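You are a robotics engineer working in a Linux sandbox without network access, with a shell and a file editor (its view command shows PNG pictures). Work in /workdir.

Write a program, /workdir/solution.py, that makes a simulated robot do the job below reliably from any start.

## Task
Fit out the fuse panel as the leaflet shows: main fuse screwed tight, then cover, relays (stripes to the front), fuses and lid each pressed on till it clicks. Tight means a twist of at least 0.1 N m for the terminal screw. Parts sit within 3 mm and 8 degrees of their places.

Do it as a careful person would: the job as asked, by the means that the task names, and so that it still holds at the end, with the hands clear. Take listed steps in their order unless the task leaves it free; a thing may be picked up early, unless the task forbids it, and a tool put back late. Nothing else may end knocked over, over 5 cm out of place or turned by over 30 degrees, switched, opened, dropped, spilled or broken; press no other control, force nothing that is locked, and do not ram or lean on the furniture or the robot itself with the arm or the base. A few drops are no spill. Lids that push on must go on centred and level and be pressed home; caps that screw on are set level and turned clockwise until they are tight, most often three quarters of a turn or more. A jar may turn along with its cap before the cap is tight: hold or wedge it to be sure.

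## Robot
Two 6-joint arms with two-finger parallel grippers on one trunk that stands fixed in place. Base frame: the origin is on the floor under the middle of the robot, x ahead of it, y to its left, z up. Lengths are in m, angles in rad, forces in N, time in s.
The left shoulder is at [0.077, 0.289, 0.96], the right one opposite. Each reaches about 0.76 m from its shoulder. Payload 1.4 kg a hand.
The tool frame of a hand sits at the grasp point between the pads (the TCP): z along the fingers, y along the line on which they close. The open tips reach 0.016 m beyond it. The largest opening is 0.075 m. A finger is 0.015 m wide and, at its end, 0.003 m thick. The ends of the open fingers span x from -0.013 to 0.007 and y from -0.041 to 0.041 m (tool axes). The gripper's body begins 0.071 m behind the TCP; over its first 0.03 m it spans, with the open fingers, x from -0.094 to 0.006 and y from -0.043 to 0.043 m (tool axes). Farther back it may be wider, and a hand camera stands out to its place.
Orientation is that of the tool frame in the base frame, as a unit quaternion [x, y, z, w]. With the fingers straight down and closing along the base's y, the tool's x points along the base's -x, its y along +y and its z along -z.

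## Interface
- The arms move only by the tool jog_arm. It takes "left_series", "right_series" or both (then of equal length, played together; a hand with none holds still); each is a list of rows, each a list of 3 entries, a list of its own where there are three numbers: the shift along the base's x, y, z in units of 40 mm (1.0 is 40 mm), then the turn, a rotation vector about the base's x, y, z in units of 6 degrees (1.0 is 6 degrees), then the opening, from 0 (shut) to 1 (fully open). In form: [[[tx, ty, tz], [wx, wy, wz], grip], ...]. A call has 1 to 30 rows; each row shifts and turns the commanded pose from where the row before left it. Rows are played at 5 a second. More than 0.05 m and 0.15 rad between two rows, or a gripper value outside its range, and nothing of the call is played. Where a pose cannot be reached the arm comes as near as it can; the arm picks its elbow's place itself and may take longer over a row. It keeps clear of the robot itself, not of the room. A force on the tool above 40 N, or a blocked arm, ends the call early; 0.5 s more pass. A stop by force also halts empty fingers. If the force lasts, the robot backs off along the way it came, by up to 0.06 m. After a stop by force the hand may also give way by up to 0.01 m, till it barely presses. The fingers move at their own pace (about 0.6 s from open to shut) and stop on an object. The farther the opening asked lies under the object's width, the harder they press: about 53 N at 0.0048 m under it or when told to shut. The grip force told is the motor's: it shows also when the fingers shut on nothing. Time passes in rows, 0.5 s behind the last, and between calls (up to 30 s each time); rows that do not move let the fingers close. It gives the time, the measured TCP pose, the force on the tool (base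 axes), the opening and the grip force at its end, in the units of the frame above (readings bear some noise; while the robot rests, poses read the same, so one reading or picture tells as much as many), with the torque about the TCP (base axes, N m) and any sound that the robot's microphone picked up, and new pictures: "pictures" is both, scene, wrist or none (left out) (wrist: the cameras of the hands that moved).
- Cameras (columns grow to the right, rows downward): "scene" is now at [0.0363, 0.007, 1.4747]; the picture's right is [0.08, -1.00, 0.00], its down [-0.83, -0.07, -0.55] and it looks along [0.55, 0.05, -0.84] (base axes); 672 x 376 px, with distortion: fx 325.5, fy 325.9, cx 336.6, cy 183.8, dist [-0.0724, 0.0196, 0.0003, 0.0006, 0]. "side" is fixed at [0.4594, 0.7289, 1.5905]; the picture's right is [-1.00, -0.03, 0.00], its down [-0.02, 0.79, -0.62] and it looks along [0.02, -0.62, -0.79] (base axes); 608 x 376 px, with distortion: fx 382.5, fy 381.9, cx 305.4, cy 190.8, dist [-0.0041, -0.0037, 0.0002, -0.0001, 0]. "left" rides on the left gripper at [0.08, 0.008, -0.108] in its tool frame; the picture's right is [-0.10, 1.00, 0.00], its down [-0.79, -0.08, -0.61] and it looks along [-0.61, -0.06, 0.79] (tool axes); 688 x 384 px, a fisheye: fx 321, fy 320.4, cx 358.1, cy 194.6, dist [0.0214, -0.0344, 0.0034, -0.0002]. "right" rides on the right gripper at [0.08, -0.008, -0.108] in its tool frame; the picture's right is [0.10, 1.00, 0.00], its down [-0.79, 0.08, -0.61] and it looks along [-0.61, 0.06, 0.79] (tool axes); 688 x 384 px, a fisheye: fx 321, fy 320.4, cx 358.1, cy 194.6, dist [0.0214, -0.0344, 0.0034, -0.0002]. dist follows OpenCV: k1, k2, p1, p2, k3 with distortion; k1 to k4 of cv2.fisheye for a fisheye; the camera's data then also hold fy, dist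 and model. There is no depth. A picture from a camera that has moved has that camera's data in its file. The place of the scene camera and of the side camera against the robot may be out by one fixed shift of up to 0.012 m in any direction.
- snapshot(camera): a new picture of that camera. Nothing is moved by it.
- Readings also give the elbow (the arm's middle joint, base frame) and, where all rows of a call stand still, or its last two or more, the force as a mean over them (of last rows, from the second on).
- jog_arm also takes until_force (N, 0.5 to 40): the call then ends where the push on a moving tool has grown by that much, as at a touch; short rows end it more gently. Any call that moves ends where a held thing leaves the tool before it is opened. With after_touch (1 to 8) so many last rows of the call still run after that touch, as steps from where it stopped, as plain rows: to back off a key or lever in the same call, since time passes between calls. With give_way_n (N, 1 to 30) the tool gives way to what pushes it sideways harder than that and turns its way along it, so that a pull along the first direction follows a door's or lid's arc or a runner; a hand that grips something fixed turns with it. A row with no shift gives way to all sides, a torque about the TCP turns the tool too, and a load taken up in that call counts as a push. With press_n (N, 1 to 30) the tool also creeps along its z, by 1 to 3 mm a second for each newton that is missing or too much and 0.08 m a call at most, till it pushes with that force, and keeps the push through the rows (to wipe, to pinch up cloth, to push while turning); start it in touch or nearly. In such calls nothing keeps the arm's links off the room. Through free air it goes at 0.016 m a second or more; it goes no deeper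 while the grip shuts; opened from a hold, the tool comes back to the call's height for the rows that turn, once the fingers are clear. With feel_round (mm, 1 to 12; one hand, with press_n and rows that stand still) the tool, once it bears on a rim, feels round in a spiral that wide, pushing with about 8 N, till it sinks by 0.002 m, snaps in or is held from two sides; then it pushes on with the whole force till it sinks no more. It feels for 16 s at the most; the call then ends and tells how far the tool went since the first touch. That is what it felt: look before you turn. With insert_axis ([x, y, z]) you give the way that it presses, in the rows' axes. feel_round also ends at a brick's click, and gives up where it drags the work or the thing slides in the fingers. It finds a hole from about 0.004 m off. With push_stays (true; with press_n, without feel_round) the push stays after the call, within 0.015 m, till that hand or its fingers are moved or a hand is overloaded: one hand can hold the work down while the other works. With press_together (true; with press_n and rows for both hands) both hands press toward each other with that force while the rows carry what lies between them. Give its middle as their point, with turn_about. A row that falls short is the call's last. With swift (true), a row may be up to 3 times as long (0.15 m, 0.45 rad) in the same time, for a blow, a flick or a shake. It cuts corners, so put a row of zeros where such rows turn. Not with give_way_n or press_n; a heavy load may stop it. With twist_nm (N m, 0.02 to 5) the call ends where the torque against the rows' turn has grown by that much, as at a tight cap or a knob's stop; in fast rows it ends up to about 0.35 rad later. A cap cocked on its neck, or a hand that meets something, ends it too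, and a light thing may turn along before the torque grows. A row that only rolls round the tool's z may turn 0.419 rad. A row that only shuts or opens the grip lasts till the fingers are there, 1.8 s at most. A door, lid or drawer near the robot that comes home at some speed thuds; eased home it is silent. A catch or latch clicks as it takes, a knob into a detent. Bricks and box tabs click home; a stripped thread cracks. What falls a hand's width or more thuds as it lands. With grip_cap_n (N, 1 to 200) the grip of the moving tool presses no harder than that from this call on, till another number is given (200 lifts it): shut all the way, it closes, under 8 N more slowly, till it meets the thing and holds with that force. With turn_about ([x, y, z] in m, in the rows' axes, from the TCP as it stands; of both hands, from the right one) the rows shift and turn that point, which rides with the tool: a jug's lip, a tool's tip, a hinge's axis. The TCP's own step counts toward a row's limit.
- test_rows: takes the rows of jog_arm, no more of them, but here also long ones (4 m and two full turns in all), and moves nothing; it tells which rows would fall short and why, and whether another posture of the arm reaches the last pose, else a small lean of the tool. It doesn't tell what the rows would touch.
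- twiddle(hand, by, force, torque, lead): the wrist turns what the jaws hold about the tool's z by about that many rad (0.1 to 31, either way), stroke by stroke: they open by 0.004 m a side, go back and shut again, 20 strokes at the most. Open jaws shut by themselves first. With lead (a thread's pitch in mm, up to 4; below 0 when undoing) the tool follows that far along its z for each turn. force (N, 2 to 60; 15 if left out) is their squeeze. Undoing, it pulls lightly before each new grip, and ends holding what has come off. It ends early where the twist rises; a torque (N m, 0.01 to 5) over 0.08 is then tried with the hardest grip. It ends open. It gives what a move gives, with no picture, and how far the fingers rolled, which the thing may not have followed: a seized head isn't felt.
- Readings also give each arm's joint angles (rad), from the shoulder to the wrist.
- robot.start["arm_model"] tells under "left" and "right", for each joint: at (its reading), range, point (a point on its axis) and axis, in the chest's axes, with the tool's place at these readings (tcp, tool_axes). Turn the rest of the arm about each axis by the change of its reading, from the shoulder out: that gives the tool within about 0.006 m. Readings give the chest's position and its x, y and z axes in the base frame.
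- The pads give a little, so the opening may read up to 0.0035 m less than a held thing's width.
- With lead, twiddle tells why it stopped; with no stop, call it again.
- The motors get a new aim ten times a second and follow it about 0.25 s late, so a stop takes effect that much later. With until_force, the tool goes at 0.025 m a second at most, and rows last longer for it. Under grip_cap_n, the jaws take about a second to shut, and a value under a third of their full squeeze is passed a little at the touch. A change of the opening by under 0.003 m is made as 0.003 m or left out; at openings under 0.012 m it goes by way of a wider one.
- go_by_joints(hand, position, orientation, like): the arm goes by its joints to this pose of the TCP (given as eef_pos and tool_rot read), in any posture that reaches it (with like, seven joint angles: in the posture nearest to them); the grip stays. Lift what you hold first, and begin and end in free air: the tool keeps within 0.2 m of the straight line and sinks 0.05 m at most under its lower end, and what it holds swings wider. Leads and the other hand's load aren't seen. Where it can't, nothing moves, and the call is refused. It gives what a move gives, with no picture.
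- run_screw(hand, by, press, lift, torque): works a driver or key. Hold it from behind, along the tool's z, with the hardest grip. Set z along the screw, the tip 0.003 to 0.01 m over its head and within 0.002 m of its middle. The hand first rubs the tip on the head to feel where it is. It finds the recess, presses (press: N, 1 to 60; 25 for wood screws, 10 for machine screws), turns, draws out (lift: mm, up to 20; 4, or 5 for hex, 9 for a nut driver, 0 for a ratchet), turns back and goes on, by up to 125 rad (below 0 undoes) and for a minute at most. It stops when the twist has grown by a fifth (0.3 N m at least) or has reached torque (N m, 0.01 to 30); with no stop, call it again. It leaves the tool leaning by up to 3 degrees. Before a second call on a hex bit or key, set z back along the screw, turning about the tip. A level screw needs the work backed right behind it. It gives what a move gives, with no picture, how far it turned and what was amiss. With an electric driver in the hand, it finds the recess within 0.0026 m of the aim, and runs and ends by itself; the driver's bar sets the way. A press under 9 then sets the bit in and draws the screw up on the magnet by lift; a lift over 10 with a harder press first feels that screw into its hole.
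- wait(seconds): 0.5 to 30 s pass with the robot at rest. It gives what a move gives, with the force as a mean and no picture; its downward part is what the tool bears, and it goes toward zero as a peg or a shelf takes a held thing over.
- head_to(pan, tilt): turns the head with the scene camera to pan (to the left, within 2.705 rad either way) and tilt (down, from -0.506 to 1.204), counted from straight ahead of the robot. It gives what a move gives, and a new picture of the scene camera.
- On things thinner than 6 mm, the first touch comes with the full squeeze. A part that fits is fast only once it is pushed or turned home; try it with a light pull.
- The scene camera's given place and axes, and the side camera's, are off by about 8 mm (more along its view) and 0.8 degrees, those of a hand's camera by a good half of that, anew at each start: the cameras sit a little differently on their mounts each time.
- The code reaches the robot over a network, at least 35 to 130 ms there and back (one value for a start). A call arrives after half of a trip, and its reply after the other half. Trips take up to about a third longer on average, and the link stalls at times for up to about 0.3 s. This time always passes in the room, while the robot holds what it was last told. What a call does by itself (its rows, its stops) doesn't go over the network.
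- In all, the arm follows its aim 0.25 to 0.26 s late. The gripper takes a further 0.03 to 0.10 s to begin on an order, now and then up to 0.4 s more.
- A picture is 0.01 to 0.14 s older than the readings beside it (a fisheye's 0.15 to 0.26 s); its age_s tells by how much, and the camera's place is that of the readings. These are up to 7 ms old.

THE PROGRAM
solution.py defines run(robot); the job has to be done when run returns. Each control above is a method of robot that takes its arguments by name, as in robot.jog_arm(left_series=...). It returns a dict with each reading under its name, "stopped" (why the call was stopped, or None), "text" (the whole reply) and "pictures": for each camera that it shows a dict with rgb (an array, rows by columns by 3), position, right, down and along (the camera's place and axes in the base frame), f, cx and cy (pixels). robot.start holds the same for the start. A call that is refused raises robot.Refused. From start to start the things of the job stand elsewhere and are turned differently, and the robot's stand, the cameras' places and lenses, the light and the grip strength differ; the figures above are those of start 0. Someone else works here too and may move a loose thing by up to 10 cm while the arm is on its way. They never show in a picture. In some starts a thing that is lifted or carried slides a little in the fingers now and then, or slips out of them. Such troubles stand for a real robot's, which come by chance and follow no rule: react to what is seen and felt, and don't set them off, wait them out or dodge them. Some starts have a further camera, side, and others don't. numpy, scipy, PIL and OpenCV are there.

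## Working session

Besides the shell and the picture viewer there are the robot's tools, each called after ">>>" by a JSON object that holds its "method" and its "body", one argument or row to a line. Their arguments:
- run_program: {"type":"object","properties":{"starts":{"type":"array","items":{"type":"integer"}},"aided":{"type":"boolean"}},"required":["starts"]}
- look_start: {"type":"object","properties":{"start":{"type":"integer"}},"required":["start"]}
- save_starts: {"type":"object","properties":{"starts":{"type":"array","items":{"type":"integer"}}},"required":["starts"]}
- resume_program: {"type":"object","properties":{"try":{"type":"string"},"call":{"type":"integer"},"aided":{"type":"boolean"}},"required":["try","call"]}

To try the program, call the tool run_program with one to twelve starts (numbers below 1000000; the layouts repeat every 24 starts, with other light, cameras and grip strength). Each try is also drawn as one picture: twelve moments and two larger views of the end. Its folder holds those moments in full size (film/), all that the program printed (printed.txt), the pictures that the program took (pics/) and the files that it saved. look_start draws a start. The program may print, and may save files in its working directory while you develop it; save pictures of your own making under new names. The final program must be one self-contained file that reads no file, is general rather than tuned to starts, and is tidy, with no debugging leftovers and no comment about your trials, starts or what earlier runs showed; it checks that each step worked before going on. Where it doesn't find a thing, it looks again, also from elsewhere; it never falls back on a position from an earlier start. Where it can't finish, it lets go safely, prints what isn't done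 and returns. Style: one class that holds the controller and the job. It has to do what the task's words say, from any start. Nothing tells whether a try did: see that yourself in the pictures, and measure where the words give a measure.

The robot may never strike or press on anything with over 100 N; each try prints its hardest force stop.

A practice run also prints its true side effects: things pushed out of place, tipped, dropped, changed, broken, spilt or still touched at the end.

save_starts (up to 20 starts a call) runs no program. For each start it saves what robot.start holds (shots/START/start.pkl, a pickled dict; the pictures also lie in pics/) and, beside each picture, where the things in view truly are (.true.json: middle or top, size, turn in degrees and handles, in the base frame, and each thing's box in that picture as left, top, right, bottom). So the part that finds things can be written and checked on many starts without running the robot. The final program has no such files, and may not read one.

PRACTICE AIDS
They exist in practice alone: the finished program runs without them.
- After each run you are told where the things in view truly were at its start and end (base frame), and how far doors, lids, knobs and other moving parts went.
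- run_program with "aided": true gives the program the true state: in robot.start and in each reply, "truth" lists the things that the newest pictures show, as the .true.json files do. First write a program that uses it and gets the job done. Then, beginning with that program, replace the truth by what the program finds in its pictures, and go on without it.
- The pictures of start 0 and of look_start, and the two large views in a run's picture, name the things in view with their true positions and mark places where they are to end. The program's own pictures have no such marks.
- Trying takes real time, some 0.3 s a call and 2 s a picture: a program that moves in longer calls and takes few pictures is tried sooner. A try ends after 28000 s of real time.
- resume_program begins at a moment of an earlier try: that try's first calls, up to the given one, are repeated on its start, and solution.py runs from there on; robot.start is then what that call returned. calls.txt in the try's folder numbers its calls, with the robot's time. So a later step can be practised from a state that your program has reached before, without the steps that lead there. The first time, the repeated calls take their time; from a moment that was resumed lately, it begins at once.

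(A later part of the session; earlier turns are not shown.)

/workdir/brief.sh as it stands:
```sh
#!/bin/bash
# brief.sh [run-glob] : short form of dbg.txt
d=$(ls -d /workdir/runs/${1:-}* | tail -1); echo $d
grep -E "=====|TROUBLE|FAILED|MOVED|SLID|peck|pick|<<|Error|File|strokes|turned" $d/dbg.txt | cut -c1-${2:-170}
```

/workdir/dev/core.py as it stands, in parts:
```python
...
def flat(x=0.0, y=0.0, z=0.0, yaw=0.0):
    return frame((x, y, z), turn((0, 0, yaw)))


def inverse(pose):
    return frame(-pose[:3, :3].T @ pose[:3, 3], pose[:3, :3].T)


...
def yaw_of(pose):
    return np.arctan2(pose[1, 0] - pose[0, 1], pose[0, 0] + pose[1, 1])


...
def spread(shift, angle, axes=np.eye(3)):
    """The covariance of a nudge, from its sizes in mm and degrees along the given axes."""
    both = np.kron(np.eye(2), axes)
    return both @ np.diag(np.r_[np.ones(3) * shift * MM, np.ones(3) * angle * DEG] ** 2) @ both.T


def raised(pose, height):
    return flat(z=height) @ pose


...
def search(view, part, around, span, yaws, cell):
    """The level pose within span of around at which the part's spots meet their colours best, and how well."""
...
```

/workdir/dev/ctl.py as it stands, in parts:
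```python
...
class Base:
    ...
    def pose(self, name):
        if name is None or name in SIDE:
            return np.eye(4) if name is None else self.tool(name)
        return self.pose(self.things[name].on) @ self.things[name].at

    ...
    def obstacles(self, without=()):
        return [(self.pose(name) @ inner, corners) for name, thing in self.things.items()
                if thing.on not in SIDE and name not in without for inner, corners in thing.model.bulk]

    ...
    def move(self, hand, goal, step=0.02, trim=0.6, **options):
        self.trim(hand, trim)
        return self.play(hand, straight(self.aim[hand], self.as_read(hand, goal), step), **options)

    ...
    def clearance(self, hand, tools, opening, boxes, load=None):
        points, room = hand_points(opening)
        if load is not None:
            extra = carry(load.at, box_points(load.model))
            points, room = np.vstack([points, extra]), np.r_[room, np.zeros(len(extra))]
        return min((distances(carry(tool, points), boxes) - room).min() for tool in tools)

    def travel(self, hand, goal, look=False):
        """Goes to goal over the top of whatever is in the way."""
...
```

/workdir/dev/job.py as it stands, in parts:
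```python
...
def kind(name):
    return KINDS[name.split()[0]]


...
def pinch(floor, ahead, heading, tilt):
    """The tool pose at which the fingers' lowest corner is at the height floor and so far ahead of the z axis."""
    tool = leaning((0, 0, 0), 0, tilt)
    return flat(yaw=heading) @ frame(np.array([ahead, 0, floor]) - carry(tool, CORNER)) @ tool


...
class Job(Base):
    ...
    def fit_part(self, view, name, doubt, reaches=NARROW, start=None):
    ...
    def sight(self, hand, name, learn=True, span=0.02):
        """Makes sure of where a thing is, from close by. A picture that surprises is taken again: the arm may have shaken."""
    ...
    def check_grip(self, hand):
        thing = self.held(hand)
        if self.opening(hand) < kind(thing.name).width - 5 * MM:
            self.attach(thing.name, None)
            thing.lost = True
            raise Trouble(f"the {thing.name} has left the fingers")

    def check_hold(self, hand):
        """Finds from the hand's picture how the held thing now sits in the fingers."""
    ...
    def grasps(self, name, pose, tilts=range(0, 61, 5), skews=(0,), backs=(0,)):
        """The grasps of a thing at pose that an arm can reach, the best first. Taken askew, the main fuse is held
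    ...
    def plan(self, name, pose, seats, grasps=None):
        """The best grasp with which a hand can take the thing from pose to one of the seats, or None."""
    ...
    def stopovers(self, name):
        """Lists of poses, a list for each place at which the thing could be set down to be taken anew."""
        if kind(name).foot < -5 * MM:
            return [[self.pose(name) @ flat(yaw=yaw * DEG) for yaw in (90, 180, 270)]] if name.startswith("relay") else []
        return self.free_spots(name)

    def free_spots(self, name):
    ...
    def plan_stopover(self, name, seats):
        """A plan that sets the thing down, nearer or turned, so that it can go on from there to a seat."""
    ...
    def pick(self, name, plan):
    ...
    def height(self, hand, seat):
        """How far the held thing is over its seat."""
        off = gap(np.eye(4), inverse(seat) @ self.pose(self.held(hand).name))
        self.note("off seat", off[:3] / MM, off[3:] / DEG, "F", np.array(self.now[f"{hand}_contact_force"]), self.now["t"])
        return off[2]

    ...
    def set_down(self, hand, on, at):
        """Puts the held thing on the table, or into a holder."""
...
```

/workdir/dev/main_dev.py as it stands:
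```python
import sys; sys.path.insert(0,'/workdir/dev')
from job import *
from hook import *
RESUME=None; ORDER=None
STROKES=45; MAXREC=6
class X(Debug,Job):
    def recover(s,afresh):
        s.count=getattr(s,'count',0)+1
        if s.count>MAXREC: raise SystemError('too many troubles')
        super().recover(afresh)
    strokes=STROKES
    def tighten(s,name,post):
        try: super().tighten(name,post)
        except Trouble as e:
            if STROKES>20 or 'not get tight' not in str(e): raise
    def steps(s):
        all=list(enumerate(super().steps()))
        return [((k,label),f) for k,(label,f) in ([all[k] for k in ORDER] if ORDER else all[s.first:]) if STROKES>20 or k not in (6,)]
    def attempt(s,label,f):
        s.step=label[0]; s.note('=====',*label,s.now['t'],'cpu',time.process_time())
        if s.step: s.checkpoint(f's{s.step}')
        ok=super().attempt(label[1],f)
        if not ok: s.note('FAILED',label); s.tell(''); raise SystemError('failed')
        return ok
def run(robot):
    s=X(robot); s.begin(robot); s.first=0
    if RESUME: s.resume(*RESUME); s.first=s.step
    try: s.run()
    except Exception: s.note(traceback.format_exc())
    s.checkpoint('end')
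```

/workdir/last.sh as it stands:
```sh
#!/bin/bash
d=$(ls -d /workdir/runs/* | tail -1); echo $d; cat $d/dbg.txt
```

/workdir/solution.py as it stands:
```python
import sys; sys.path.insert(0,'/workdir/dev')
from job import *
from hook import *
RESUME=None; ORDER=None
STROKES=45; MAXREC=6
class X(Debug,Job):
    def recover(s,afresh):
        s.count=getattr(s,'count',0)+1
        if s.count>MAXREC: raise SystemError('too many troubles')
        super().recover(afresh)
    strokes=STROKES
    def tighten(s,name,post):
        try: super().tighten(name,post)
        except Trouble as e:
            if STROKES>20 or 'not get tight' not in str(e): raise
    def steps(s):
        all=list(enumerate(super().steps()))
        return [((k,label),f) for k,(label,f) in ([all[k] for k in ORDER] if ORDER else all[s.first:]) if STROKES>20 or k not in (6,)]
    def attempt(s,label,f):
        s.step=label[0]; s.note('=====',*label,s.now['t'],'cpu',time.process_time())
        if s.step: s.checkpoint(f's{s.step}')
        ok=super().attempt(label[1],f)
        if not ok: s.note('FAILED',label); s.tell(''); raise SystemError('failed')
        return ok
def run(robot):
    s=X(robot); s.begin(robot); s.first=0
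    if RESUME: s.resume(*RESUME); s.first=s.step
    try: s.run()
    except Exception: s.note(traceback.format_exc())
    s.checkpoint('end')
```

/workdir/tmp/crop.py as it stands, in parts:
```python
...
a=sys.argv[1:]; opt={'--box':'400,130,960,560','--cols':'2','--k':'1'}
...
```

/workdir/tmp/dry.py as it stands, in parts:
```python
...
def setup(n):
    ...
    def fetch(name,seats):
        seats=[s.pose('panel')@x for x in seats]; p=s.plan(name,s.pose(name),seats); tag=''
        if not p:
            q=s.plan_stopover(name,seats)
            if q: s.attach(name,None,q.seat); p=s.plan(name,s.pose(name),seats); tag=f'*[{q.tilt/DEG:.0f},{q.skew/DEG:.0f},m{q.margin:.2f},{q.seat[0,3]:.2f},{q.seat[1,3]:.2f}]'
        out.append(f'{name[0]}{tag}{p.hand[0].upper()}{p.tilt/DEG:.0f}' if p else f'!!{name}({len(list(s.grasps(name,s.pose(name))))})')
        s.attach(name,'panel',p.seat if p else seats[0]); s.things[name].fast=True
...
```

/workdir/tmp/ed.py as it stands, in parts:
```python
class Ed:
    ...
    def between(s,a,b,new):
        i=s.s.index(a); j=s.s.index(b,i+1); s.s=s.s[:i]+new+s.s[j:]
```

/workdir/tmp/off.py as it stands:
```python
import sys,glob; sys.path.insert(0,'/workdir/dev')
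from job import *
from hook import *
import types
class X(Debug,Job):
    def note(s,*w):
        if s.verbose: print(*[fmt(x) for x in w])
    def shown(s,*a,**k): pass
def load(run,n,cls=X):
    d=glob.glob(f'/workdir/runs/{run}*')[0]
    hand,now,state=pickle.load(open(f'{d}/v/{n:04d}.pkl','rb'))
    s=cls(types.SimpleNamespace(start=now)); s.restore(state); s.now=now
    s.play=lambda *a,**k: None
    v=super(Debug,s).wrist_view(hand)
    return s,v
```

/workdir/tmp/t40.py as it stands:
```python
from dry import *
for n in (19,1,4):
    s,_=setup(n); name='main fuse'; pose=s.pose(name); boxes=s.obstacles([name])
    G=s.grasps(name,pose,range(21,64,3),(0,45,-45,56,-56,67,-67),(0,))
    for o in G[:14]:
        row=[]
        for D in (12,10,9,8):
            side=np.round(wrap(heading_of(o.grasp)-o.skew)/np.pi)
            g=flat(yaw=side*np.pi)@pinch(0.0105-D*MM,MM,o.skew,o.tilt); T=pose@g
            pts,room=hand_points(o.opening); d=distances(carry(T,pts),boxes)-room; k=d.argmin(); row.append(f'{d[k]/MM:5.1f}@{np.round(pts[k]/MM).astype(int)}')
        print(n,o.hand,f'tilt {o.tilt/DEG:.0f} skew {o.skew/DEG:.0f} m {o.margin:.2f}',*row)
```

```bash
cd /workdir; sed -n 252,292p dev/job.py; cat tmp/ed.py; ls runs | tail -5
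```

```text
                if second:
                    plans.append((first.cost + second.cost, first))
            if len(plans) > 8:
                break
        return min(plans, key=lambda plan: plan[0])[1] if plans else None

    # ------------------------------------------------------------ taking, setting down and pressing
    def pick(self, name, plan):
        hand, size = plan.hand, kind(name)
        self.note("pick", name, hand, "tilt", plan.tilt / DEG, "heading", heading_of(self.pose(name) @ plan.grasp) / DEG, "margin", plan.margin)
        self.use(hand)
        self.grip[hand] = plan.opening / FULL_OPENING
        expected = self.pose(name)
        self.travel(hand, raised(expected @ plan.grasp, size.depth + 0.022), look=True)
        self.sight(hand, name, span=0.02 if self.root(name) == "panel" else 0.11)
        change = gap(expected, self.pose(name))
        if np.linalg.norm(change[:3]) > 0.012 or abs(change[5]) > 8 * DEG:
            self.note("MOVED", name, change[:3] / MM, change[5] / DEG)
            return False
        self.move(hand, raised(self.pose(name) @ plan.grasp, min(size.depth + 3 * MM, 0.018)), look=True)
        self.sight(hand, name)
        self.trim(hand, 0.6)
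        self.play(hand, [self.as_read(hand, raised(self.pose(name) @ plan.grasp, height))
                         for height in np.linspace(min(size.depth, 0.015), -0.5 * MM, 4)])
        if np.linalg.norm(gap(self.pose(name) @ plan.grasp, self.tool(hand))[:3]) > 4 * MM:
            raise Trouble(f"the fingers did not get round the {name}")
        self.grip[hand] = 0.0
        if plan.skew:
            self.play(hand, [], 6, grip_cap_n=5)
            self.force(hand, "gently")
        self.play(hand, [], 1, grip_cap_n=200)
        self.force(hand, "shut")
        if not plan.widths[0] < self.opening(hand) < plan.widths[1]:
            self.set_opening(hand, plan.opening)
            raise Trouble(f"the fingers did not shut on the {name}")
        # The pads centre and square the thing; along them it stays as it was met.
        off = gap(np.eye(4), inverse(self.pose(name) @ plan.grasp) @ self.tool(hand))
        self.note("hold", name, off[:3] / MM, off[3:] / DEG)
        self.things[name].home = self.things[name].on, self.things[name].at
        self.things[name].on = hand
        self.things[name].at = inverse(plan.hold @ nudged(np.eye(4), off * (1, 0, 1, 0, 1, 0)))
class Ed:
    def __init__(s,p): s.p='/workdir/'+p; s.s=open(s.p).read()
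    def __enter__(s): return s
    def __exit__(s,*a):
        if a[0] is None: open(s.p,'w').write(s.s)
    def __call__(s,a,b,n=1):
        assert s.s.count(a)>=1,('MISSING',a)
        assert n==0 or s.s.count(a)==n,('COUNT',s.s.count(a),a)
        s.s=s.s.replace(a,b)
    def between(s,a,b,new):
        i=s.s.index(a); j=s.s.index(b,i+1); s.s=s.s[:i]+new+s.s[j:]
038_start38
039_start38
040_start38
041_start38
042_start43
```

```bash
cd /workdir; python3 - <<'P'
import sys; sys.path.insert(0,'tmp')
from ed import Ed
with Ed('dev/job.py') as e:
    e("pinch(size.top - 12 * MM, MM, skew, tilt)","pinch(size.top - depth, MM, skew, tilt)")
P
cd tmp; python3 dry.py 19 1 4 14; python3 t40.py | head -50
```

```text
19 m*[54,45,m0.08,0.48,-0.02]R40 sR55 sR45 DR60:104/128 cR55 r*[15,0,m0.71,0.50,-0.25]R60 rR50 rR45 rR40 fL35 fL35 fL40 fL40 fL25 fL25 fL30 fL30 lL45 [] 17s
1 !!main fuse(0) sR60 sR55 DR50:104/128 cR35 rR50 rR45 rR40 r*[15,0,m0.71,0.49,-0.26]R30 fL40 fL40 fL45 fL50 fL25 fL30 fL35 fL40 lL50 [] 14s
4 m*[51,45,m0.50,0.42,0.04]R30 sR50 sR40 DR40:104/128 cR35 rR60 rR40 rR35 rR25 fL25 fL25 fL25 fL30 fL15 fL15 fL15 fL20 lL35 [] 19s
14 mR30 sR30 sR25 DR40:104/128 c*[57,-50,m0.13,0.54,-0.42]R30 rL55 rR40 rL30 rR30 fL25 fL25 fL25 fL30 fL15 fL15 fL15 fL20 lL30 [] 19s
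19 right tilt 63 skew 45 m 0.53 -10.8@[ 102  -18 -122]  -8.8@[ 102  -18 -122]  -7.8@[ 102  -18 -122]  -6.8@[ 102  -18 -122]
19 right tilt 60 skew 45 m 0.43  -2.0@[ 102  -18 -122]   0.0@[ 102  -18 -122]   1.0@[ 102  -18 -122]   2.0@[ 102  -18 -122]
19 right tilt 57 skew 45 m 0.30   0.5@[  4 -22  17]   1.2@[  6 -22  17]   1.8@[  6 -22  17]   2.7@[  6 -22  17]
19 right tilt 63 skew 56 m 0.46 -10.8@[ 102  -18 -122]  -8.8@[ 102  -18 -122]  -7.8@[ 102  -18 -122]  -6.8@[ 102  -18 -122]
19 right tilt 60 skew 56 m 0.36  -2.0@[ 102  -18 -122]   0.0@[ 102  -18 -122]   1.0@[ 102  -18 -122]   2.0@[ 102  -18 -122]
19 right tilt 54 skew 45 m 0.08   0.4@[  4 -22  17]   1.2@[  6 -22  17]   1.8@[  6 -22  17]   2.7@[  6 -22  17]
19 right tilt 57 skew 56 m 0.20  -1.5@[  6 -22  17]   0.5@[ 6 22 17]   1.5@[ 6 22 17]   2.5@[ 6 22 17]
19 right tilt 63 skew 67 m 0.29 -10.8@[ 102  -18 -122]  -8.8@[ 102  -18 -122]  -7.8@[ 102  -18 -122]  -6.8@[ 102  -18 -122]
19 right tilt 60 skew 67 m 0.14  -2.0@[ 102  -18 -122]   0.0@[ 102  -18 -122]   1.0@[ 102  -18 -122]   2.0@[ 102  -18 -122]
1 right tilt 63 skew 0 m 0.16 -14.5@[  88  -18 -134] -12.5@[  88  -18 -134] -11.5@[  88  -18 -134] -11.0@[  68    0 -112]
1 right tilt 63 skew 45 m 0.34 -10.8@[ 102  -18 -122]  -8.8@[ 102  -18 -122]  -7.8@[ 102  -18 -122]  -6.8@[ 102  -18 -122]
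1 right tilt 60 skew 45 m 0.20  -2.0@[ 102  -18 -122]   0.0@[ 102  -18 -122]   1.0@[ 102  -18 -122]   2.0@[ 102  -18 -122]
4 right tilt 51 skew 0 m 0.43  -7.1@[  86  -18 -100]  -9.1@[  86  -18 -100] -10.1@[  86  -18 -100] -11.1@[  86  -18 -100]
4 right tilt 54 skew 0 m 0.55  -8.1@[  86  -18 -100] -10.1@[  86  -18 -100] -11.1@[  86  -18 -100] -10.3@[  94  -18 -111]
4 right tilt 57 skew 0 m 0.65 -14.0@[  94  -18 -111] -12.5@[ 102   18 -122] -11.7@[ 102   18 -122] -10.7@[ 102    0 -122]
4 right tilt 60 skew 0 m 0.73 -13.0@[  86  -18 -100] -15.0@[  86  -18 -100] -16.0@[  86  -18 -100] -16.7@[  86  -18 -100]
4 right tilt 63 skew 0 m 0.79 -10.8@[ 102  -18 -122]  -9.6@[  88   18 -134] -10.4@[  68  -18 -112] -11.0@[  68  -18 -112]
4 right tilt 48 skew 0 m 0.28 -12.0@[  86  -18 -100] -11.8@[  86  -18 -100] -10.8@[  86  -18 -100]  -9.8@[  86  -18 -100]
4 left tilt 63 skew 0 m 0.34 -10.8@[ 102  -18 -122]  -9.6@[  88   18 -134] -10.4@[  68  -18 -112] -11.0@[  68  -18 -112]
4 left tilt 60 skew 0 m 0.21 -13.0@[  86  -18 -100] -15.0@[  86  -18 -100] -16.0@[  86  -18 -100] -16.7@[  86  -18 -100]
4 right tilt 51 skew 45 m 0.50  -0.0@[ 102   18 -122]   1.2@[  6 -22  17]   1.8@[  6 -22  17]   2.7@[  6 -22  17]
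4 right tilt 54 skew 45 m 0.62  -3.1@[ 102   18 -122]  -3.1@[ 102   18 -122]  -3.1@[ 102   18 -122]  -3.0@[ 102   18 -122]
4 right tilt 57 skew 45 m 0.71  -5.1@[ 102   18 -122]  -3.1@[ 102   18 -122]  -3.1@[ 102   18 -122]  -3.1@[ 102   18 -122]
4 right tilt 60 skew 45 m 0.79  -7.6@[ 102   18 -122]  -7.6@[ 102   18 -122]  -7.6@[ 102   18 -122]  -7.6@[ 102   18 -122]
4 right tilt 63 skew 45 m 0.85 -10.8@[ 102  -18 -122]  -8.8@[ 102  -18 -122]  -7.8@[ 102  -18 -122]  -6.9@[ 102   18 -122]
4 right tilt 48 skew 45 m 0.36   0.3@[  4 -22  17]   1.2@[  6 -22  17]   1.8@[  6 -22  17]   2.7@[  6 -22  17]
```

```bash
cd /workdir; python3 - <<'P'
import sys; sys.path.insert(0,'tmp')
from ed import Ed
with Ed('dev/job.py') as e:
    e.between("    def stopovers(self, name):","    def free_spots(",'''    def stopovers(self, name):
        """On what the thing could be set down to be taken anew, and a list of poses for each place there."""
        if name == "main fuse":
            return "panel", [[self.pose("panel") @ flat(0, y * MM, -kind(name).foot, yaw * DEG) for yaw in range(0, 360, 15)]
                             for y in (-47, 0, 35)]
        if name.startswith("relay"):
            return self.things[name].on, [[self.pose(name) @ flat(yaw=yaw * DEG) for yaw in (90, 180, 270)]]
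        return None, self.free_spots(name) if kind(name).foot == 0 else []

''')
    e("        for poses in self.stopovers(name):\n","        holder, places = self.stopovers(name)\n        for poses in places:\n")
    e("plans.append((first.cost + second.cost, first))","plans.append((first.cost + second.cost, SimpleNamespace(**vars(first), holder=holder)))")
    e('''                plan, holder = self.plan_stopover(name, seats), thing.on if name.startswith("relay") else None
                if plan is None:
                    break
                at = inverse(self.pose(holder)) @ plan.seat
                if self.pick(name, plan):
                    self.set_down(plan.hand, holder, at)''','''                plan = self.plan_stopover(name, seats)
                if plan is None:
                    break
                at = inverse(self.pose(plan.holder)) @ plan.seat
                if self.pick(name, plan):
                    self.set_down(plan.hand, plan.holder, at)''')
    e('''        if on is None:
            self.travel(hand, raised(at, 0.02) @ inverse(thing.at))
            self.check_grip(hand)
            self.move(hand, raised(at, -5 * MM) @ inverse(thing.at), 4 * MM, until_force=7)
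            self.height(hand, at)
''','''        if on in (None, "panel"):
            self.travel(hand, raised(self.pose(on) @ at, 0.02) @ inverse(thing.at), look=True)
            if on:
                self.sight(hand, on)
            self.check_hold(hand)
            self.move(hand, raised(self.pose(on) @ at, -5 * MM) @ inverse(thing.at), 4 * MM, until_force=7)
            self.height(hand, self.pose(on) @ at)
''')
    e('''            starts = [pose @ flat(yaw=yaw * DEG) for yaw in (0, 30, -30)]
        else:
            doubt = spread(np.array([3, 2, 0.7]), np.array([0.5, 2, 4]), pose[:3, :3])
            starts = [pose]
        fit = max((self.fit_part(view, name, doubt, start=start) for start in starts), key=lambda fit: fit.match)
''','''            starts = [pose @ flat(yaw=yaw * DEG) for yaw in (0, 30, -30)]
        else:
            doubt = spread(np.array([3, 3, 0.7]), np.array([0.5, 2, 6]), pose[:3, :3])
            seen = search(view, self.things[name].model, pose, 0.012, [yaw_of(pose)], MM)[0]
            starts = [pose] + [seen @ flat(yaw=yaw * DEG) for yaw in (0, 10, -10)]
        fit = max((self.fit_part(view, name, doubt, start=start) for start in starts), key=lambda fit: fit.match)
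''')
    e("abs(tilt - 15 * DEG) + 2 * abs(skew) + 10 * back","abs(tilt - 15 * DEG) + 2.5 * abs(skew) + 10 * back")
P
cd tmp; sed -i "s/s.attach(name,None,q.seat)/s.attach(name,q.holder,q.seat)/" dry.py;  python3 dry.py 19 1 4 14
```

```text
19 m*[60,45,m0.43,0.62,0.01]R40 sR55 sR45 DR60:104/128 cR55 r*[15,0,m0.71,0.50,-0.25]R60 rR50 rR45 rR40 fL35 fL35 fL40 fL40 fL25 fL25 fL30 fL30 lL45 [] 9s
1 m*[60,45,m0.20,0.62,-0.05]R35 sR60 sR55 DR50:104/128 cR35 rR50 rR45 rR40 r*[15,0,m0.71,0.49,-0.26]R30 fL40 fL40 fL45 fL50 fL25 fL30 fL35 fL40 lL50 [] 14s
4 m*[51,45,m0.50,0.56,0.01]L45 sR50 sR40 DR40:104/128 cR35 rR60 rR40 rR35 rR25 fL25 fL25 fL25 fL30 fL15 fL15 fL15 fL20 lL35 [] 12s
14 mR30 sR30 sR25 DR40:104/128 c*[57,-50,m0.13,0.54,-0.42]R30 rL55 rR40 rL30 rR30 fL25 fL25 fL25 fL30 fL15 fL15 fL15 fL20 lL30 [] 12s
```

```bash
cd /workdir/tmp; cat > t41.py <<'P'
from dry import *
for n in (14,3,15,17,23):
    s,_=setup(n); name='cover'; pose=s.pose(name); boxes=s.obstacles([name])
    G=s.grasps(name,pose,range(21,64,3),range(-50,51,10),(0,11*MM,22*MM))
    print(n,pose[:2,3],yaw_of(pose)/DEG)
    k=0
    for o in G:
        c=s.clearance(o.hand,[pose@o.grasp],o.opening,boxes)
        if c>-0.003:
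            print('   ',o.hand,f'tilt {o.tilt/DEG:.0f} skew {o.skew/DEG:.0f} m {o.margin:.2f} cost {o.cost:.2f} clear {c/MM:.1f} open {o.opening/MM:.0f}', o.hold[:3,3]/MM); k+=1
            if k>5: break
P
python3 t41.py; python3 dry.py 3 15 17 23
```

```text
14 [ 0.74 -0.32] 85.0
    right tilt 57 skew -50 m 0.13 cost 3.88 clear 8.7 open 75 [-14.96   3.32  34.75]
    right tilt 57 skew -50 m 0.09 cost 4.10 clear 8.7 open 75 [-25.96   3.32  34.75]
    right tilt 57 skew -50 m 0.04 cost 4.36 clear 8.7 open 75 [-36.96   3.32  34.75]
3 [ 0.64 -0.38] -90.0
    right tilt 54 skew 20 m 0.38 cost 1.76 clear -0.2 open 49 [-14.43  -1.26  35.32]
    right tilt 42 skew 30 m 0.45 cost 1.78 clear 20.3 open 54 [-11.04  -1.45  37.17]
    right tilt 45 skew 30 m 0.54 cost 1.83 clear 16.0 open 54 [-11.87  -1.56  36.78]
    right tilt 48 skew 30 m 0.61 cost 1.88 clear 7.2 open 55 [-12.70  -1.67  36.33]
    right tilt 51 skew 20 m 0.32 cost 1.90 clear 4.8 open 48 [-13.59  -1.19  35.85]
    right tilt 42 skew 30 m 0.44 cost 1.93 clear 20.3 open 54 [-22.04  -1.45  37.17]
15 [ 0.76 -0.28] 35.00000000000001
    right tilt 60 skew -10 m 0.42 cost 1.30 clear -0.2 open 44 [-16.17   0.71  34.15]
    right tilt 60 skew -10 m 0.53 cost 1.33 clear -0.2 open 44 [-27.17   0.71  34.15]
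    right tilt 57 skew -10 m 0.42 cost 1.38 clear 8.7 open 44 [-26.31   0.67  34.75]
    right tilt 57 skew -10 m 0.52 cost 1.39 clear 8.7 open 44 [-37.31   0.67  34.75]
    right tilt 60 skew -10 m 0.61 cost 1.44 clear -0.2 open 44 [-38.17   0.71  34.15]
    right tilt 54 skew -10 m 0.40 cost 1.49 clear 17.5 open 44 [-36.47   0.63  35.32]
17 [ 0.60 -0.39] -1.0000000000000013
    right tilt 21 skew 0 m 0.52 cost 0.10 clear -1.7 open 40 [-4.15  0.00 32.60]
    right tilt 24 skew 0 m 0.66 cost 0.16 clear -1.3 open 40 [-4.78  0.00 32.54]
    right tilt 21 skew 0 m 0.64 cost 0.21 clear 4.9 open 40 [-15.15   0.00  32.60]
    right tilt 30 skew 0 m 0.88 cost 0.26 clear -1.1 open 40 [-6.05  0.00 32.28]
    right tilt 24 skew 0 m 0.76 cost 0.27 clear 3.2 open 40 [-15.78   0.00  32.54]
    right tilt 27 skew 0 m 0.86 cost 0.32 clear 5.8 open 40 [-16.42   0.00  32.44]
23 [ 0.69 -0.36] 13.000000000000004
    right tilt 57 skew -10 m 1.04 cost 1.39 clear -2.6 open 44 [-37.31   0.67  34.75]
    right tilt 60 skew -10 m 0.93 cost 1.44 clear -1.9 open 44 [-38.17   0.71  34.15]
    right tilt 36 skew -20 m 0.58 cost 1.46 clear -2.7 open 48 [-31.43   0.82  37.82]
    right tilt 39 skew -20 m 0.71 cost 1.51 clear -2.2 open 48 [-32.26   0.90  37.52]
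    right tilt 42 skew -20 m 0.82 cost 1.56 clear -1.7 open 48 [-33.10   0.97  37.17]
    right tilt 45 skew -20 m 0.91 cost 1.62 clear -1.2 open 48 [-33.93   1.04  36.78]
3 mR25 sR20 sR15 DR30:128/128 c*[42,30,m0.45,0.54,-0.45]R15 rR40 rR20 rR20 rR15 fL15 fL20 fL20 fL25 fL15 fL15 fL15 fL15 lL25 [] 22s
15 mR30 sR30 sR25 DR40:104/128 c*[57,-10,m0.42,0.57,-0.42]R30 rL60 rR40 rL35 rR30 fL25 fL25 fL30 fL30 fL15 fL15 fL20 fL20 lL35 [] 21s
17 mR20 sR30 sR20 DR30:128/128 c*[21,0,m0.64,0.57,-0.32]R15 rR40 rR20 rR15 rR15 fL15 fL20 fL20 fL25 fL15 fL15 fL15 fL15 lL40 [] 12s
23 mR20 sR25 sR15 DR30:128/128 c*[54,-20,m1.06,0.56,-0.43]R15 rR40 rR20 rR20 rR15 fL15 fL20 fL20 fL25 fL15 fL15 fL15 fL15 lL25 [] 15s
```

```bash
cd /workdir; sed -i 's/^STROKES=45/STROKES=4/' dev/main_dev.py; cp dev/main_dev.py solution.py
```

```text
(no output)
```

>>> {"method": "run_program", "body": {
  "starts": [43],
  "aided": true
}}

```text
start 43: the program ran to its end; ended at 136 s after 47 calls; force stops 1, the hardest at 40 N; side effects: relay is still touched; main fuse is still touched; picture: runs/043_start43/film.png
truly, at the start (base frame, m): main fuse middle [0.734, -0.082, 0.763], turned -114.0 degrees; green fuse middle [0.512, 0.334, 0.771], turned -102.0 degrees; yellow fuse middle [0.473, 0.38, 0.771], turned -102.0 degrees; red fuse middle [0.45, 0.274, 0.771], turned -102.0 degrees; orange fuse middle [0.504, 0.299, 0.771], turned -102.0 degrees; blue fuse middle [0.465, 0.344, 0.771], turned -102.0 degrees; orange fuse middle [0.519, 0.37, 0.771], turned -102.0 degrees; yellow fuse middle [0.497, 0.264, 0.771], turned -102.0 degrees; green fuse middle [0.458, 0.309, 0.771], turned -102.0 degrees; blue relay middle [0.502, -0.254, 0.773], turned 165.0 degrees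; white relay middle [0.467, -0.182, 0.773], turned -105.0 degrees; white relay middle [0.517, -0.196, 0.773], turned -105.0 degrees; brown relay middle [0.451, -0.24, 0.773], turned -15.0 degrees; terminal cover middle [0.732, -0.31, 0.755], turned -106.0 degrees; fuse panel lid middle [0.676, 0.394, 0.772], turned -110.0 degrees; fuse holder middle [0.485, 0.322, 0.753], turned -102.0 degrees
truly, at the end (base frame, m): main fuse middle [0.616, -0.053, 0.797], turned -90.0 degrees; green fuse middle [0.512, 0.334, 0.771], turned -102.0 degrees; yellow fuse middle [0.473, 0.38, 0.771], turned -102.0 degrees; red fuse middle [0.45, 0.274, 0.771], turned -102.0 degrees; orange fuse middle [0.504, 0.299, 0.771], turned -102.0 degrees; blue fuse middle [0.465, 0.344, 0.771], turned -102.0 degrees; orange fuse middle [0.519, 0.37, 0.771], turned -102.0 degrees; yellow fuse middle [0.497, 0.264, 0.771], turned -102.0 degrees; green fuse middle [0.458, 0.309, 0.771], turned -102.0 degrees; blue relay middle [0.502, -0.254, 0.773], turned 165.0 degrees; white relay middle [0.467, -0.182, 0.773], turned -105.0 degrees; white relay middle [0.518, -0.196, 0.773], turned -105.0 degrees; brown relay middle [0.452, -0.24, 0.773], turned -15.0 degrees; terminal screw middle [0.69, -0.127, 0.76], turned -114.0 degrees; terminal screw middle [0.73, -0.144, 0.76], turned -114.0 degrees; terminal cover middle [0.732, -0.31, 0.755], turned -106.0 degrees
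laying the main fuse: the tray does not show where it should
laying the main fuse: the panel does not show where it should
laying the main fuse: the right arm was stopped on its way: None
laying the main fuse: the panel does not show where it should
laying the main fuse: the panel does not show where it should
```

```bash
cd /workdir; ./brief.sh | head -150
```

```text
/workdir/runs/043_start43
[0] ===== 0 finding the parts 0.00 cpu 0.55
[6] ===== 1 laying the main fuse 11.80 cpu 3.73
[11] pick main fuse right tilt 60.00 heading 22.99 margin 0.48
[14] TROUBLE laying the main fuse the tray does not show where it should
[19] pick main fuse right tilt 57.00 heading 22.39 margin 0.48
[28] TROUBLE laying the main fuse the panel does not show where it should
[32]    << jog_arm 92.70 stopped in row 12 (right hand): the force on the tool passed its limit at 40 N (the readings are from after the stop); the commanded pose is now 
[33]    << jog_arm 93.90  stops so far: 1, the hardest at 40 N
[33] TROUBLE laying the main fuse the right arm was stopped on its way: None
[34]    << jog_arm 95.50  stops so far: 1, the hardest at 40 N
[35]    << jog_arm 98.40  stops so far: 1, the hardest at 40 N
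[36]    << head_to 99.50  stops so far: 1, the hardest at 40 N
[37]    << jog_arm 107.00  stops so far: 1, the hardest at 40 N
[38]    << jog_arm 109.40  stops so far: 1, the hardest at 40 N
[39]    << jog_arm 111.50  stops so far: 1, the hardest at 40 N
[40]    << jog_arm 113.50  stops so far: 1, the hardest at 40 N
[40] TROUBLE laying the main fuse the panel does not show where it should
[41]    << jog_arm 116.00  stops so far: 1, the hardest at 40 N
[42]    << jog_arm 121.30  stops so far: 1, the hardest at 40 N
[43]    << head_to 122.30  stops so far: 1, the hardest at 40 N
[44]    << jog_arm 129.10  stops so far: 1, the hardest at 40 N
[45]    << jog_arm 131.60  stops so far: 1, the hardest at 40 N
[46]    << jog_arm 133.70  stops so far: 1, the hardest at 40 N
[47]    << jog_arm 135.60  stops so far: 1, the hardest at 40 N
[47] TROUBLE laying the main fuse the panel does not show where it should
[47] FAILED (1, 'laying the main fuse')
  File "solution.py", line 28, in run
  File "/workdir/dev/job.py", line 691, in run
  File "solution.py", line 23, in attempt
    if not ok: s.note('FAILED',label); s.tell(''); raise SystemError('failed')
SystemError: failed
```

```bash
cd /workdir; ./last.sh | cut -c1-220 | sed -n 1,140p; ls runs/043_start43/v
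```

```text
/workdir/runs/043_start43
[0] ===== 0 finding the parts 0.00 cpu 0.55
[0] travel room 67.48 lift 0
[2] survey panel [0.59 0.06] 2.00 0.59
[2] survey leaflet [0.83 0.06] 0.00 0.96
[2] survey stand [ 0.52 -0.36] 84.00 0.85
[2] survey fuse rack [0.46 0.31] -12.00 0.57
[2] survey relay rack [ 0.46 -0.21] -12.00 0.74
[2] survey tray [ 0.71 -0.08] -24.00 0.56
[2] survey cover [ 0.71 -0.30] -18.00 0.68
[2] survey lid [0.64 0.38] -18.00 0.83
[3] mount right 0.95 [ 2.36  3.48 -5.23  0.47  2.77  2.88]
[4] mount right 0.89 [ 2.39  3.50 -5.26  0.97  2.47  3.59]
[5] mount left 0.99 [-1.95 -3.65  3.65 10.81 -1.36 -4.95]
[6] mount left 0.98 [-1.94 -3.63  3.62 11.42 -1.62 -4.20]
[6] ===== 1 laying the main fuse 11.80 cpu 3.73
[6] CHECKPOINT s1 call 6 t 11.80 real 24.37
[6] travel room 112.55 lift 0
[7] locate panel 0.93 329 [25.30 17.70  6.57] [ 3.26 -1.18 -2.48]
[7]    shift 24.67
[7] travel room 71.78 lift 0
[8] locate panel 0.91 280 [0.93 1.44 0.68] [ 0.15 -0.58  0.26]
[8]    shift 1.28
[8] travel room 40.15 lift 0
[9] locate panel 0.85 216 [-2.70  2.77 -0.68] [0.22 0.36 0.08]
[9]    shift 3.40
[9] travel room 41.19 lift 0
[10] locate panel 0.85 342 [ 0.04 -2.34  0.29] [ 0.06 -0.13  0.01]
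[10]    shift 2.42
[10] travel room 36.98 lift 0
[11] locate tray 0.65 187 [ 6.26 -0.59  0.41] [-0.05 -0.01  2.19]
[11]    shift 8.71
[11] fit main fuse 0.82 141 [ 0.73  0.04 -0.20] [ 0.06  0.36 -0.64]
[11] fit main fuse 0.82 141 [ 0.73  0.04 -0.20] [ 0.06  0.36 -0.67]
[11] fit main fuse 0.85 147 [ 0.73  0.05 -0.19] [ 0.09  0.39 -0.21]
[11] fit main fuse 0.82 141 [ 0.73  0.04 -0.19] [ 0.06  0.35 -0.67]
[11] pick main fuse right tilt 60.00 heading 22.99 margin 0.48
[11] travel room 22.97 lift 0
[12] locate tray 0.23 48 [ 6.26 -4.38 -1.57] [ 0.10  0.01 41.35]
[12]    shift 16.05
[13] locate tray 0.42 78 [-0.82 -4.14 -1.02] [-0.11  0.05 -0.02]
[13]    shift 4.21
[14] locate tray 0.39 72 [-0.67 -4.05 -1.07] [-0.07  0.01  0.08]
[14]    shift 4.17
[14] TROUBLE laying the main fuse the tray does not show where it should
[15] travel room 49.16 lift 0
[17] survey stand [ 0.52 -0.36] -6.00 0.84
[17] survey fuse rack [0.46 0.31] -12.00 0.57
[17] survey relay rack [ 0.46 -0.21] -12.00 0.74
[17] survey tray [ 0.71 -0.08] -24.00 0.55
[17] survey cover [ 0.71 -0.30] -18.00 0.68
[17] survey lid [0.64 0.38] -18.00 0.84
[17] travel room 65.86 lift 0
[18] locate tray 0.38 111 [7.54 5.26 1.41] [ 0.02 -0.14  0.19]
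[18]    shift 8.87
[18] travel room 85.23 lift 0
[19] locate tray 0.66 200 [-6.32 -5.82 -1.44] [-0.06  0.20 -0.14]
[19]    shift 8.02
[19] fit main fuse 0.76 133 [-0.81 -1.49 -0.29] [-0.01  0.23  0.10]
[19] fit main fuse 0.75 131 [-0.80 -1.49 -0.28] [-0.01  0.21  0.08]
[19] fit main fuse 0.75 130 [-0.69 -1.47 -0.30] [-0.01  0.35  0.26]
[19] fit main fuse 0.76 136 [-0.80 -1.52 -0.29] [-0.05  0.08 -0.44]
[19] pick main fuse right tilt 57.00 heading 22.39 margin 0.48
[19] travel room 22.03 lift 0
[20] locate tray 0.52 85 [ 0.82 -0.37  0.13] [-0.12  0.15  0.01]
[20]    shift 1.04
[20] fit main fuse 0.75 120 [ 1.56  2.06 -0.32] [-0.22 -0.13  0.64]
[20] fit main fuse 0.74 118 [ 1.53  2.01 -0.32] [-0.22 -0.11  0.65]
[20] fit main fuse 0.56 90 [ 0.88  0.38 -0.09] [-0.07  0.38  6.58]
[20] fit main fuse 0.69 114 [ 0.50 -0.39  0.12] [-0.10  0.04 -1.59]
[21] locate tray 0.58 135 [-0.18 -0.20 -0.02] [-0.31  0.11  0.06]
[21]    shift 0.0973
[21] fit main fuse 0.60 96 [-1.05 -0.26  0.03] [-0.11  1.11  1.50]
[21] fit main fuse 0.56 90 [ 2.59  3.45 -0.01] [-0.31  1.17 -0.36]
[21] fit main fuse 0.46 72 [3.22 2.53 0.33] [-0.07  0.18 11.16]
[21] fit main fuse 0.55 86 [ 1.58  2.60 -0.04] [-0.20  1.59 -2.21]
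[23] gently t 66.80 tip [ 119.21 -144.35   -4.02] F [-0.73 -0.10  0.00] M [0.03 0.02 0.02] open 32.30 8.50
[24] shut t 68.20 tip [ 118.91 -143.86   -4.12] F [0.67 0.41 0.13] M [-0.02 -0.03 -0.03] open 31.70 54.40
[24] hold main fuse [ 0.63  0.62 -0.01] [ 0.00  0.03 -0.09]
[25] travel room 27.31 lift 0.0500
[26] locate panel 0.45 189 [-2.44 -1.36  0.04] [ 0.24 -0.25  0.10]
[26]    shift 2.96
[27] locate panel 0.47 194 [-1.96 -1.48  0.88] [ 0.23 -0.23  0.07]
[27]    shift 2.71
[28] locate panel 0.47 194 [-2.02 -1.45  0.87] [ 0.22 -0.19  0.05]
[28]    shift 2.72
[28] TROUBLE laying the main fuse the panel does not show where it should
[29] travel room 33.07 lift 0
[31] survey stand [ 0.52 -0.36] -6.00 0.84
[31] survey fuse rack [0.46 0.31] -12.00 0.57
[31] survey relay rack [ 0.46 -0.21] -12.00 0.74
[31] survey tray [ 0.66 -0.09] 72.00 0.67
[31] survey cover [ 0.71 -0.30] -18.00 0.68
[31] survey lid [0.64 0.38] -18.00 0.84
[31] travel room -234.32 lift 0.13
[32]    << jog_arm 92.70 stopped in row 12 (right hand): the force on the tool passed its limit at 40 N (the readings are from after the stop); the commanded pose is now the measured one stops so far: 1, the hardest at 4
[33]    << jog_arm 93.90  stops so far: 1, the hardest at 40 N
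[33] TROUBLE laying the main fuse the right arm was stopped on its way: None
[34]    << jog_arm 95.50  stops so far: 1, the hardest at 40 N
[34] travel room 43.67 lift 0
[35]    << jog_arm 98.40  stops so far: 1, the hardest at 40 N
[36]    << head_to 99.50  stops so far: 1, the hardest at 40 N
[36] survey stand [ 0.52 -0.35] -84.00 0.84
[36] survey fuse rack [0.46 0.31] -12.00 0.57
[36] survey relay rack [ 0.46 -0.21] -12.00 0.74
[36] survey tray [ 0.66 -0.09] 72.00 0.67
[36] survey cover [ 0.71 -0.30] -18.00 0.69
[36] survey lid [0.64 0.38] -18.00 0.84
[36] travel room 25.50 lift 0.0300
[37]    << jog_arm 107.00  stops so far: 1, the hardest at 40 N
[37] locate panel 0.55 272 [-1.70 -2.47  1.12] [ 0.04 -0.23  0.01]
[37]    shift 3.31
[37] fit main fuse 0.57 78 [-0.03  0.03  0.36] [-0.05 -0.08 -0.01]
[37] fit main fuse 0.72 103 [0.93 1.29 0.87] [ 1.48 -1.64 -0.01]
[37] off seat [ 0.99  1.37 23.78] [-0.22  0.47 -0.18] F [-0.50  0.60  0.70] 107.00
[38]    << jog_arm 109.40  stops so far: 1, the hardest at 40 N
[38] locate panel 0.49 226 [-0.76 -1.69  0.38] [ 0.16 -0.18  0.15]
[38]    shift 1.88
[39]    << jog_arm 111.50  stops so far: 1, the hardest at 40 N
[39] locate panel 0.49 227 [-0.79 -1.66  0.34] [ 0.19 -0.18  0.16]
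[39]    shift 1.87
[40]    << jog_arm 113.50  stops so far: 1, the hardest at 40 N
[40] locate panel 0.48 223 [-0.56 -1.62  0.50] [ 0.22 -0.19  0.07]
[40]    shift 1.84
[40] TROUBLE laying the main fuse the panel does not show where it should
[41]    << jog_arm 116.00  stops so far: 1, the hardest at 40 N
[41] travel room 23.16 lift 0.0150
[42]    << jog_arm 121.30  stops so far: 1, the hardest at 40 N
[43]    << head_to 122.30  stops so far: 1, the hardest at 40 N
[43] survey stand [ 0.52 -0.35] 84.00 0.83
[43] survey fuse rack [0.46 0.31] -12.00 0.57
[43] survey relay rack [ 0.46 -0.21] -12.00 0.74
[43] survey tray [ 0.66 -0.09] 72.00 0.67
[43] survey cover [ 0.71 -0.30] -18.00 0.68
[43] survey lid [0.64 0.38] -18.00 0.84
[43] travel room 23.55 lift 0.0300
[44]    << jog_arm 129.10  stops so far: 1, the hardest at 40 N
[44] locate panel 0.59 292 [ 0.08 -1.69  0.30] [ 0.02 -0.23  0.05]
[44]    shift 1.73
[44] fit main fuse 0.56 76 [-0.03  0.03 -0.00] [-0.04 -0.11  0.00]
0003.pkl
0004.pkl
0005.pkl
0006.pkl
0007.jpg
0007.pkl
0008.jpg
0008.pkl
0009.jpg
0009.pkl
0010.jpg
0010.pkl
0011.jpg
0011.pkl
0012.jpg
0012.pkl
0013.jpg
0013.pkl
0014.jpg
0014.pkl
0018.jpg
0018.pkl
0019.jpg
0019.pkl
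0020.jpg
0020.pkl
0021.jpg
0021.pkl
0026.jpg
0026.pkl
0027.jpg
0027.pkl
0028.jpg
0028.pkl
0037.jpg
0037.pkl
0038.jpg
0038.pkl
0039.jpg
0039.pkl
0040.jpg
0040.pkl
0044.jpg
0044.pkl
0045.jpg
0045.pkl
0046.jpg
0046.pkl
0047.jpg
0047.pkl
```

```bash
cd /workdir; cat tmp/crop.py; python3 - <<'P'
import cv2,numpy as np
ims=[cv2.imread(f'runs/043_start43/v/{n:04d}.jpg') for n in (13,21,27,39)]
ims=[cv2.resize(i,None,fx=0.7,fy=0.7,interpolation=cv2.INTER_AREA) for i in ims]
cv2.imwrite('tmp/a.png',np.vstack([np.hstack(ims[:2]),np.hstack(ims[2:])]))
P
```

```text
import sys,cv2,numpy as np,glob
# usage: crop.py run n1 n2 ... [--box x0,y0,x1,y1] [--cols k] [--k zoom]
a=sys.argv[1:]; opt={'--box':'400,130,960,560','--cols':'2','--k':'1'}
for k in list(opt):
    if k in a: i=a.index(k); opt[k]=a[i+1]; del a[i:i+2]
run=glob.glob(f'/workdir/runs/{a[0]}*')[0]; x0,y0,x1,y1=map(int,opt['--box'].split(',')); c=int(opt['--cols']); k=float(opt['--k'])
ims=[]
for n in a[1:]:
    im=cv2.imread(f'{run}/v/{int(n):04d}.jpg')[y0:y1,x0:x1].copy(); im=cv2.resize(im,None,fx=k,fy=k,interpolation=cv2.INTER_AREA if k<1 else cv2.INTER_CUBIC); cv2.putText(im,n,(4,16),0,0.5,(0,255,255),1,cv2.LINE_AA); ims.append(im)
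while len(ims)%c: ims.append(ims[0]*0)
cv2.imwrite('/workdir/tmp/a.png',np.vstack([np.hstack(ims[i:i+c]) for i in range(0,len(ims),c)]))
```

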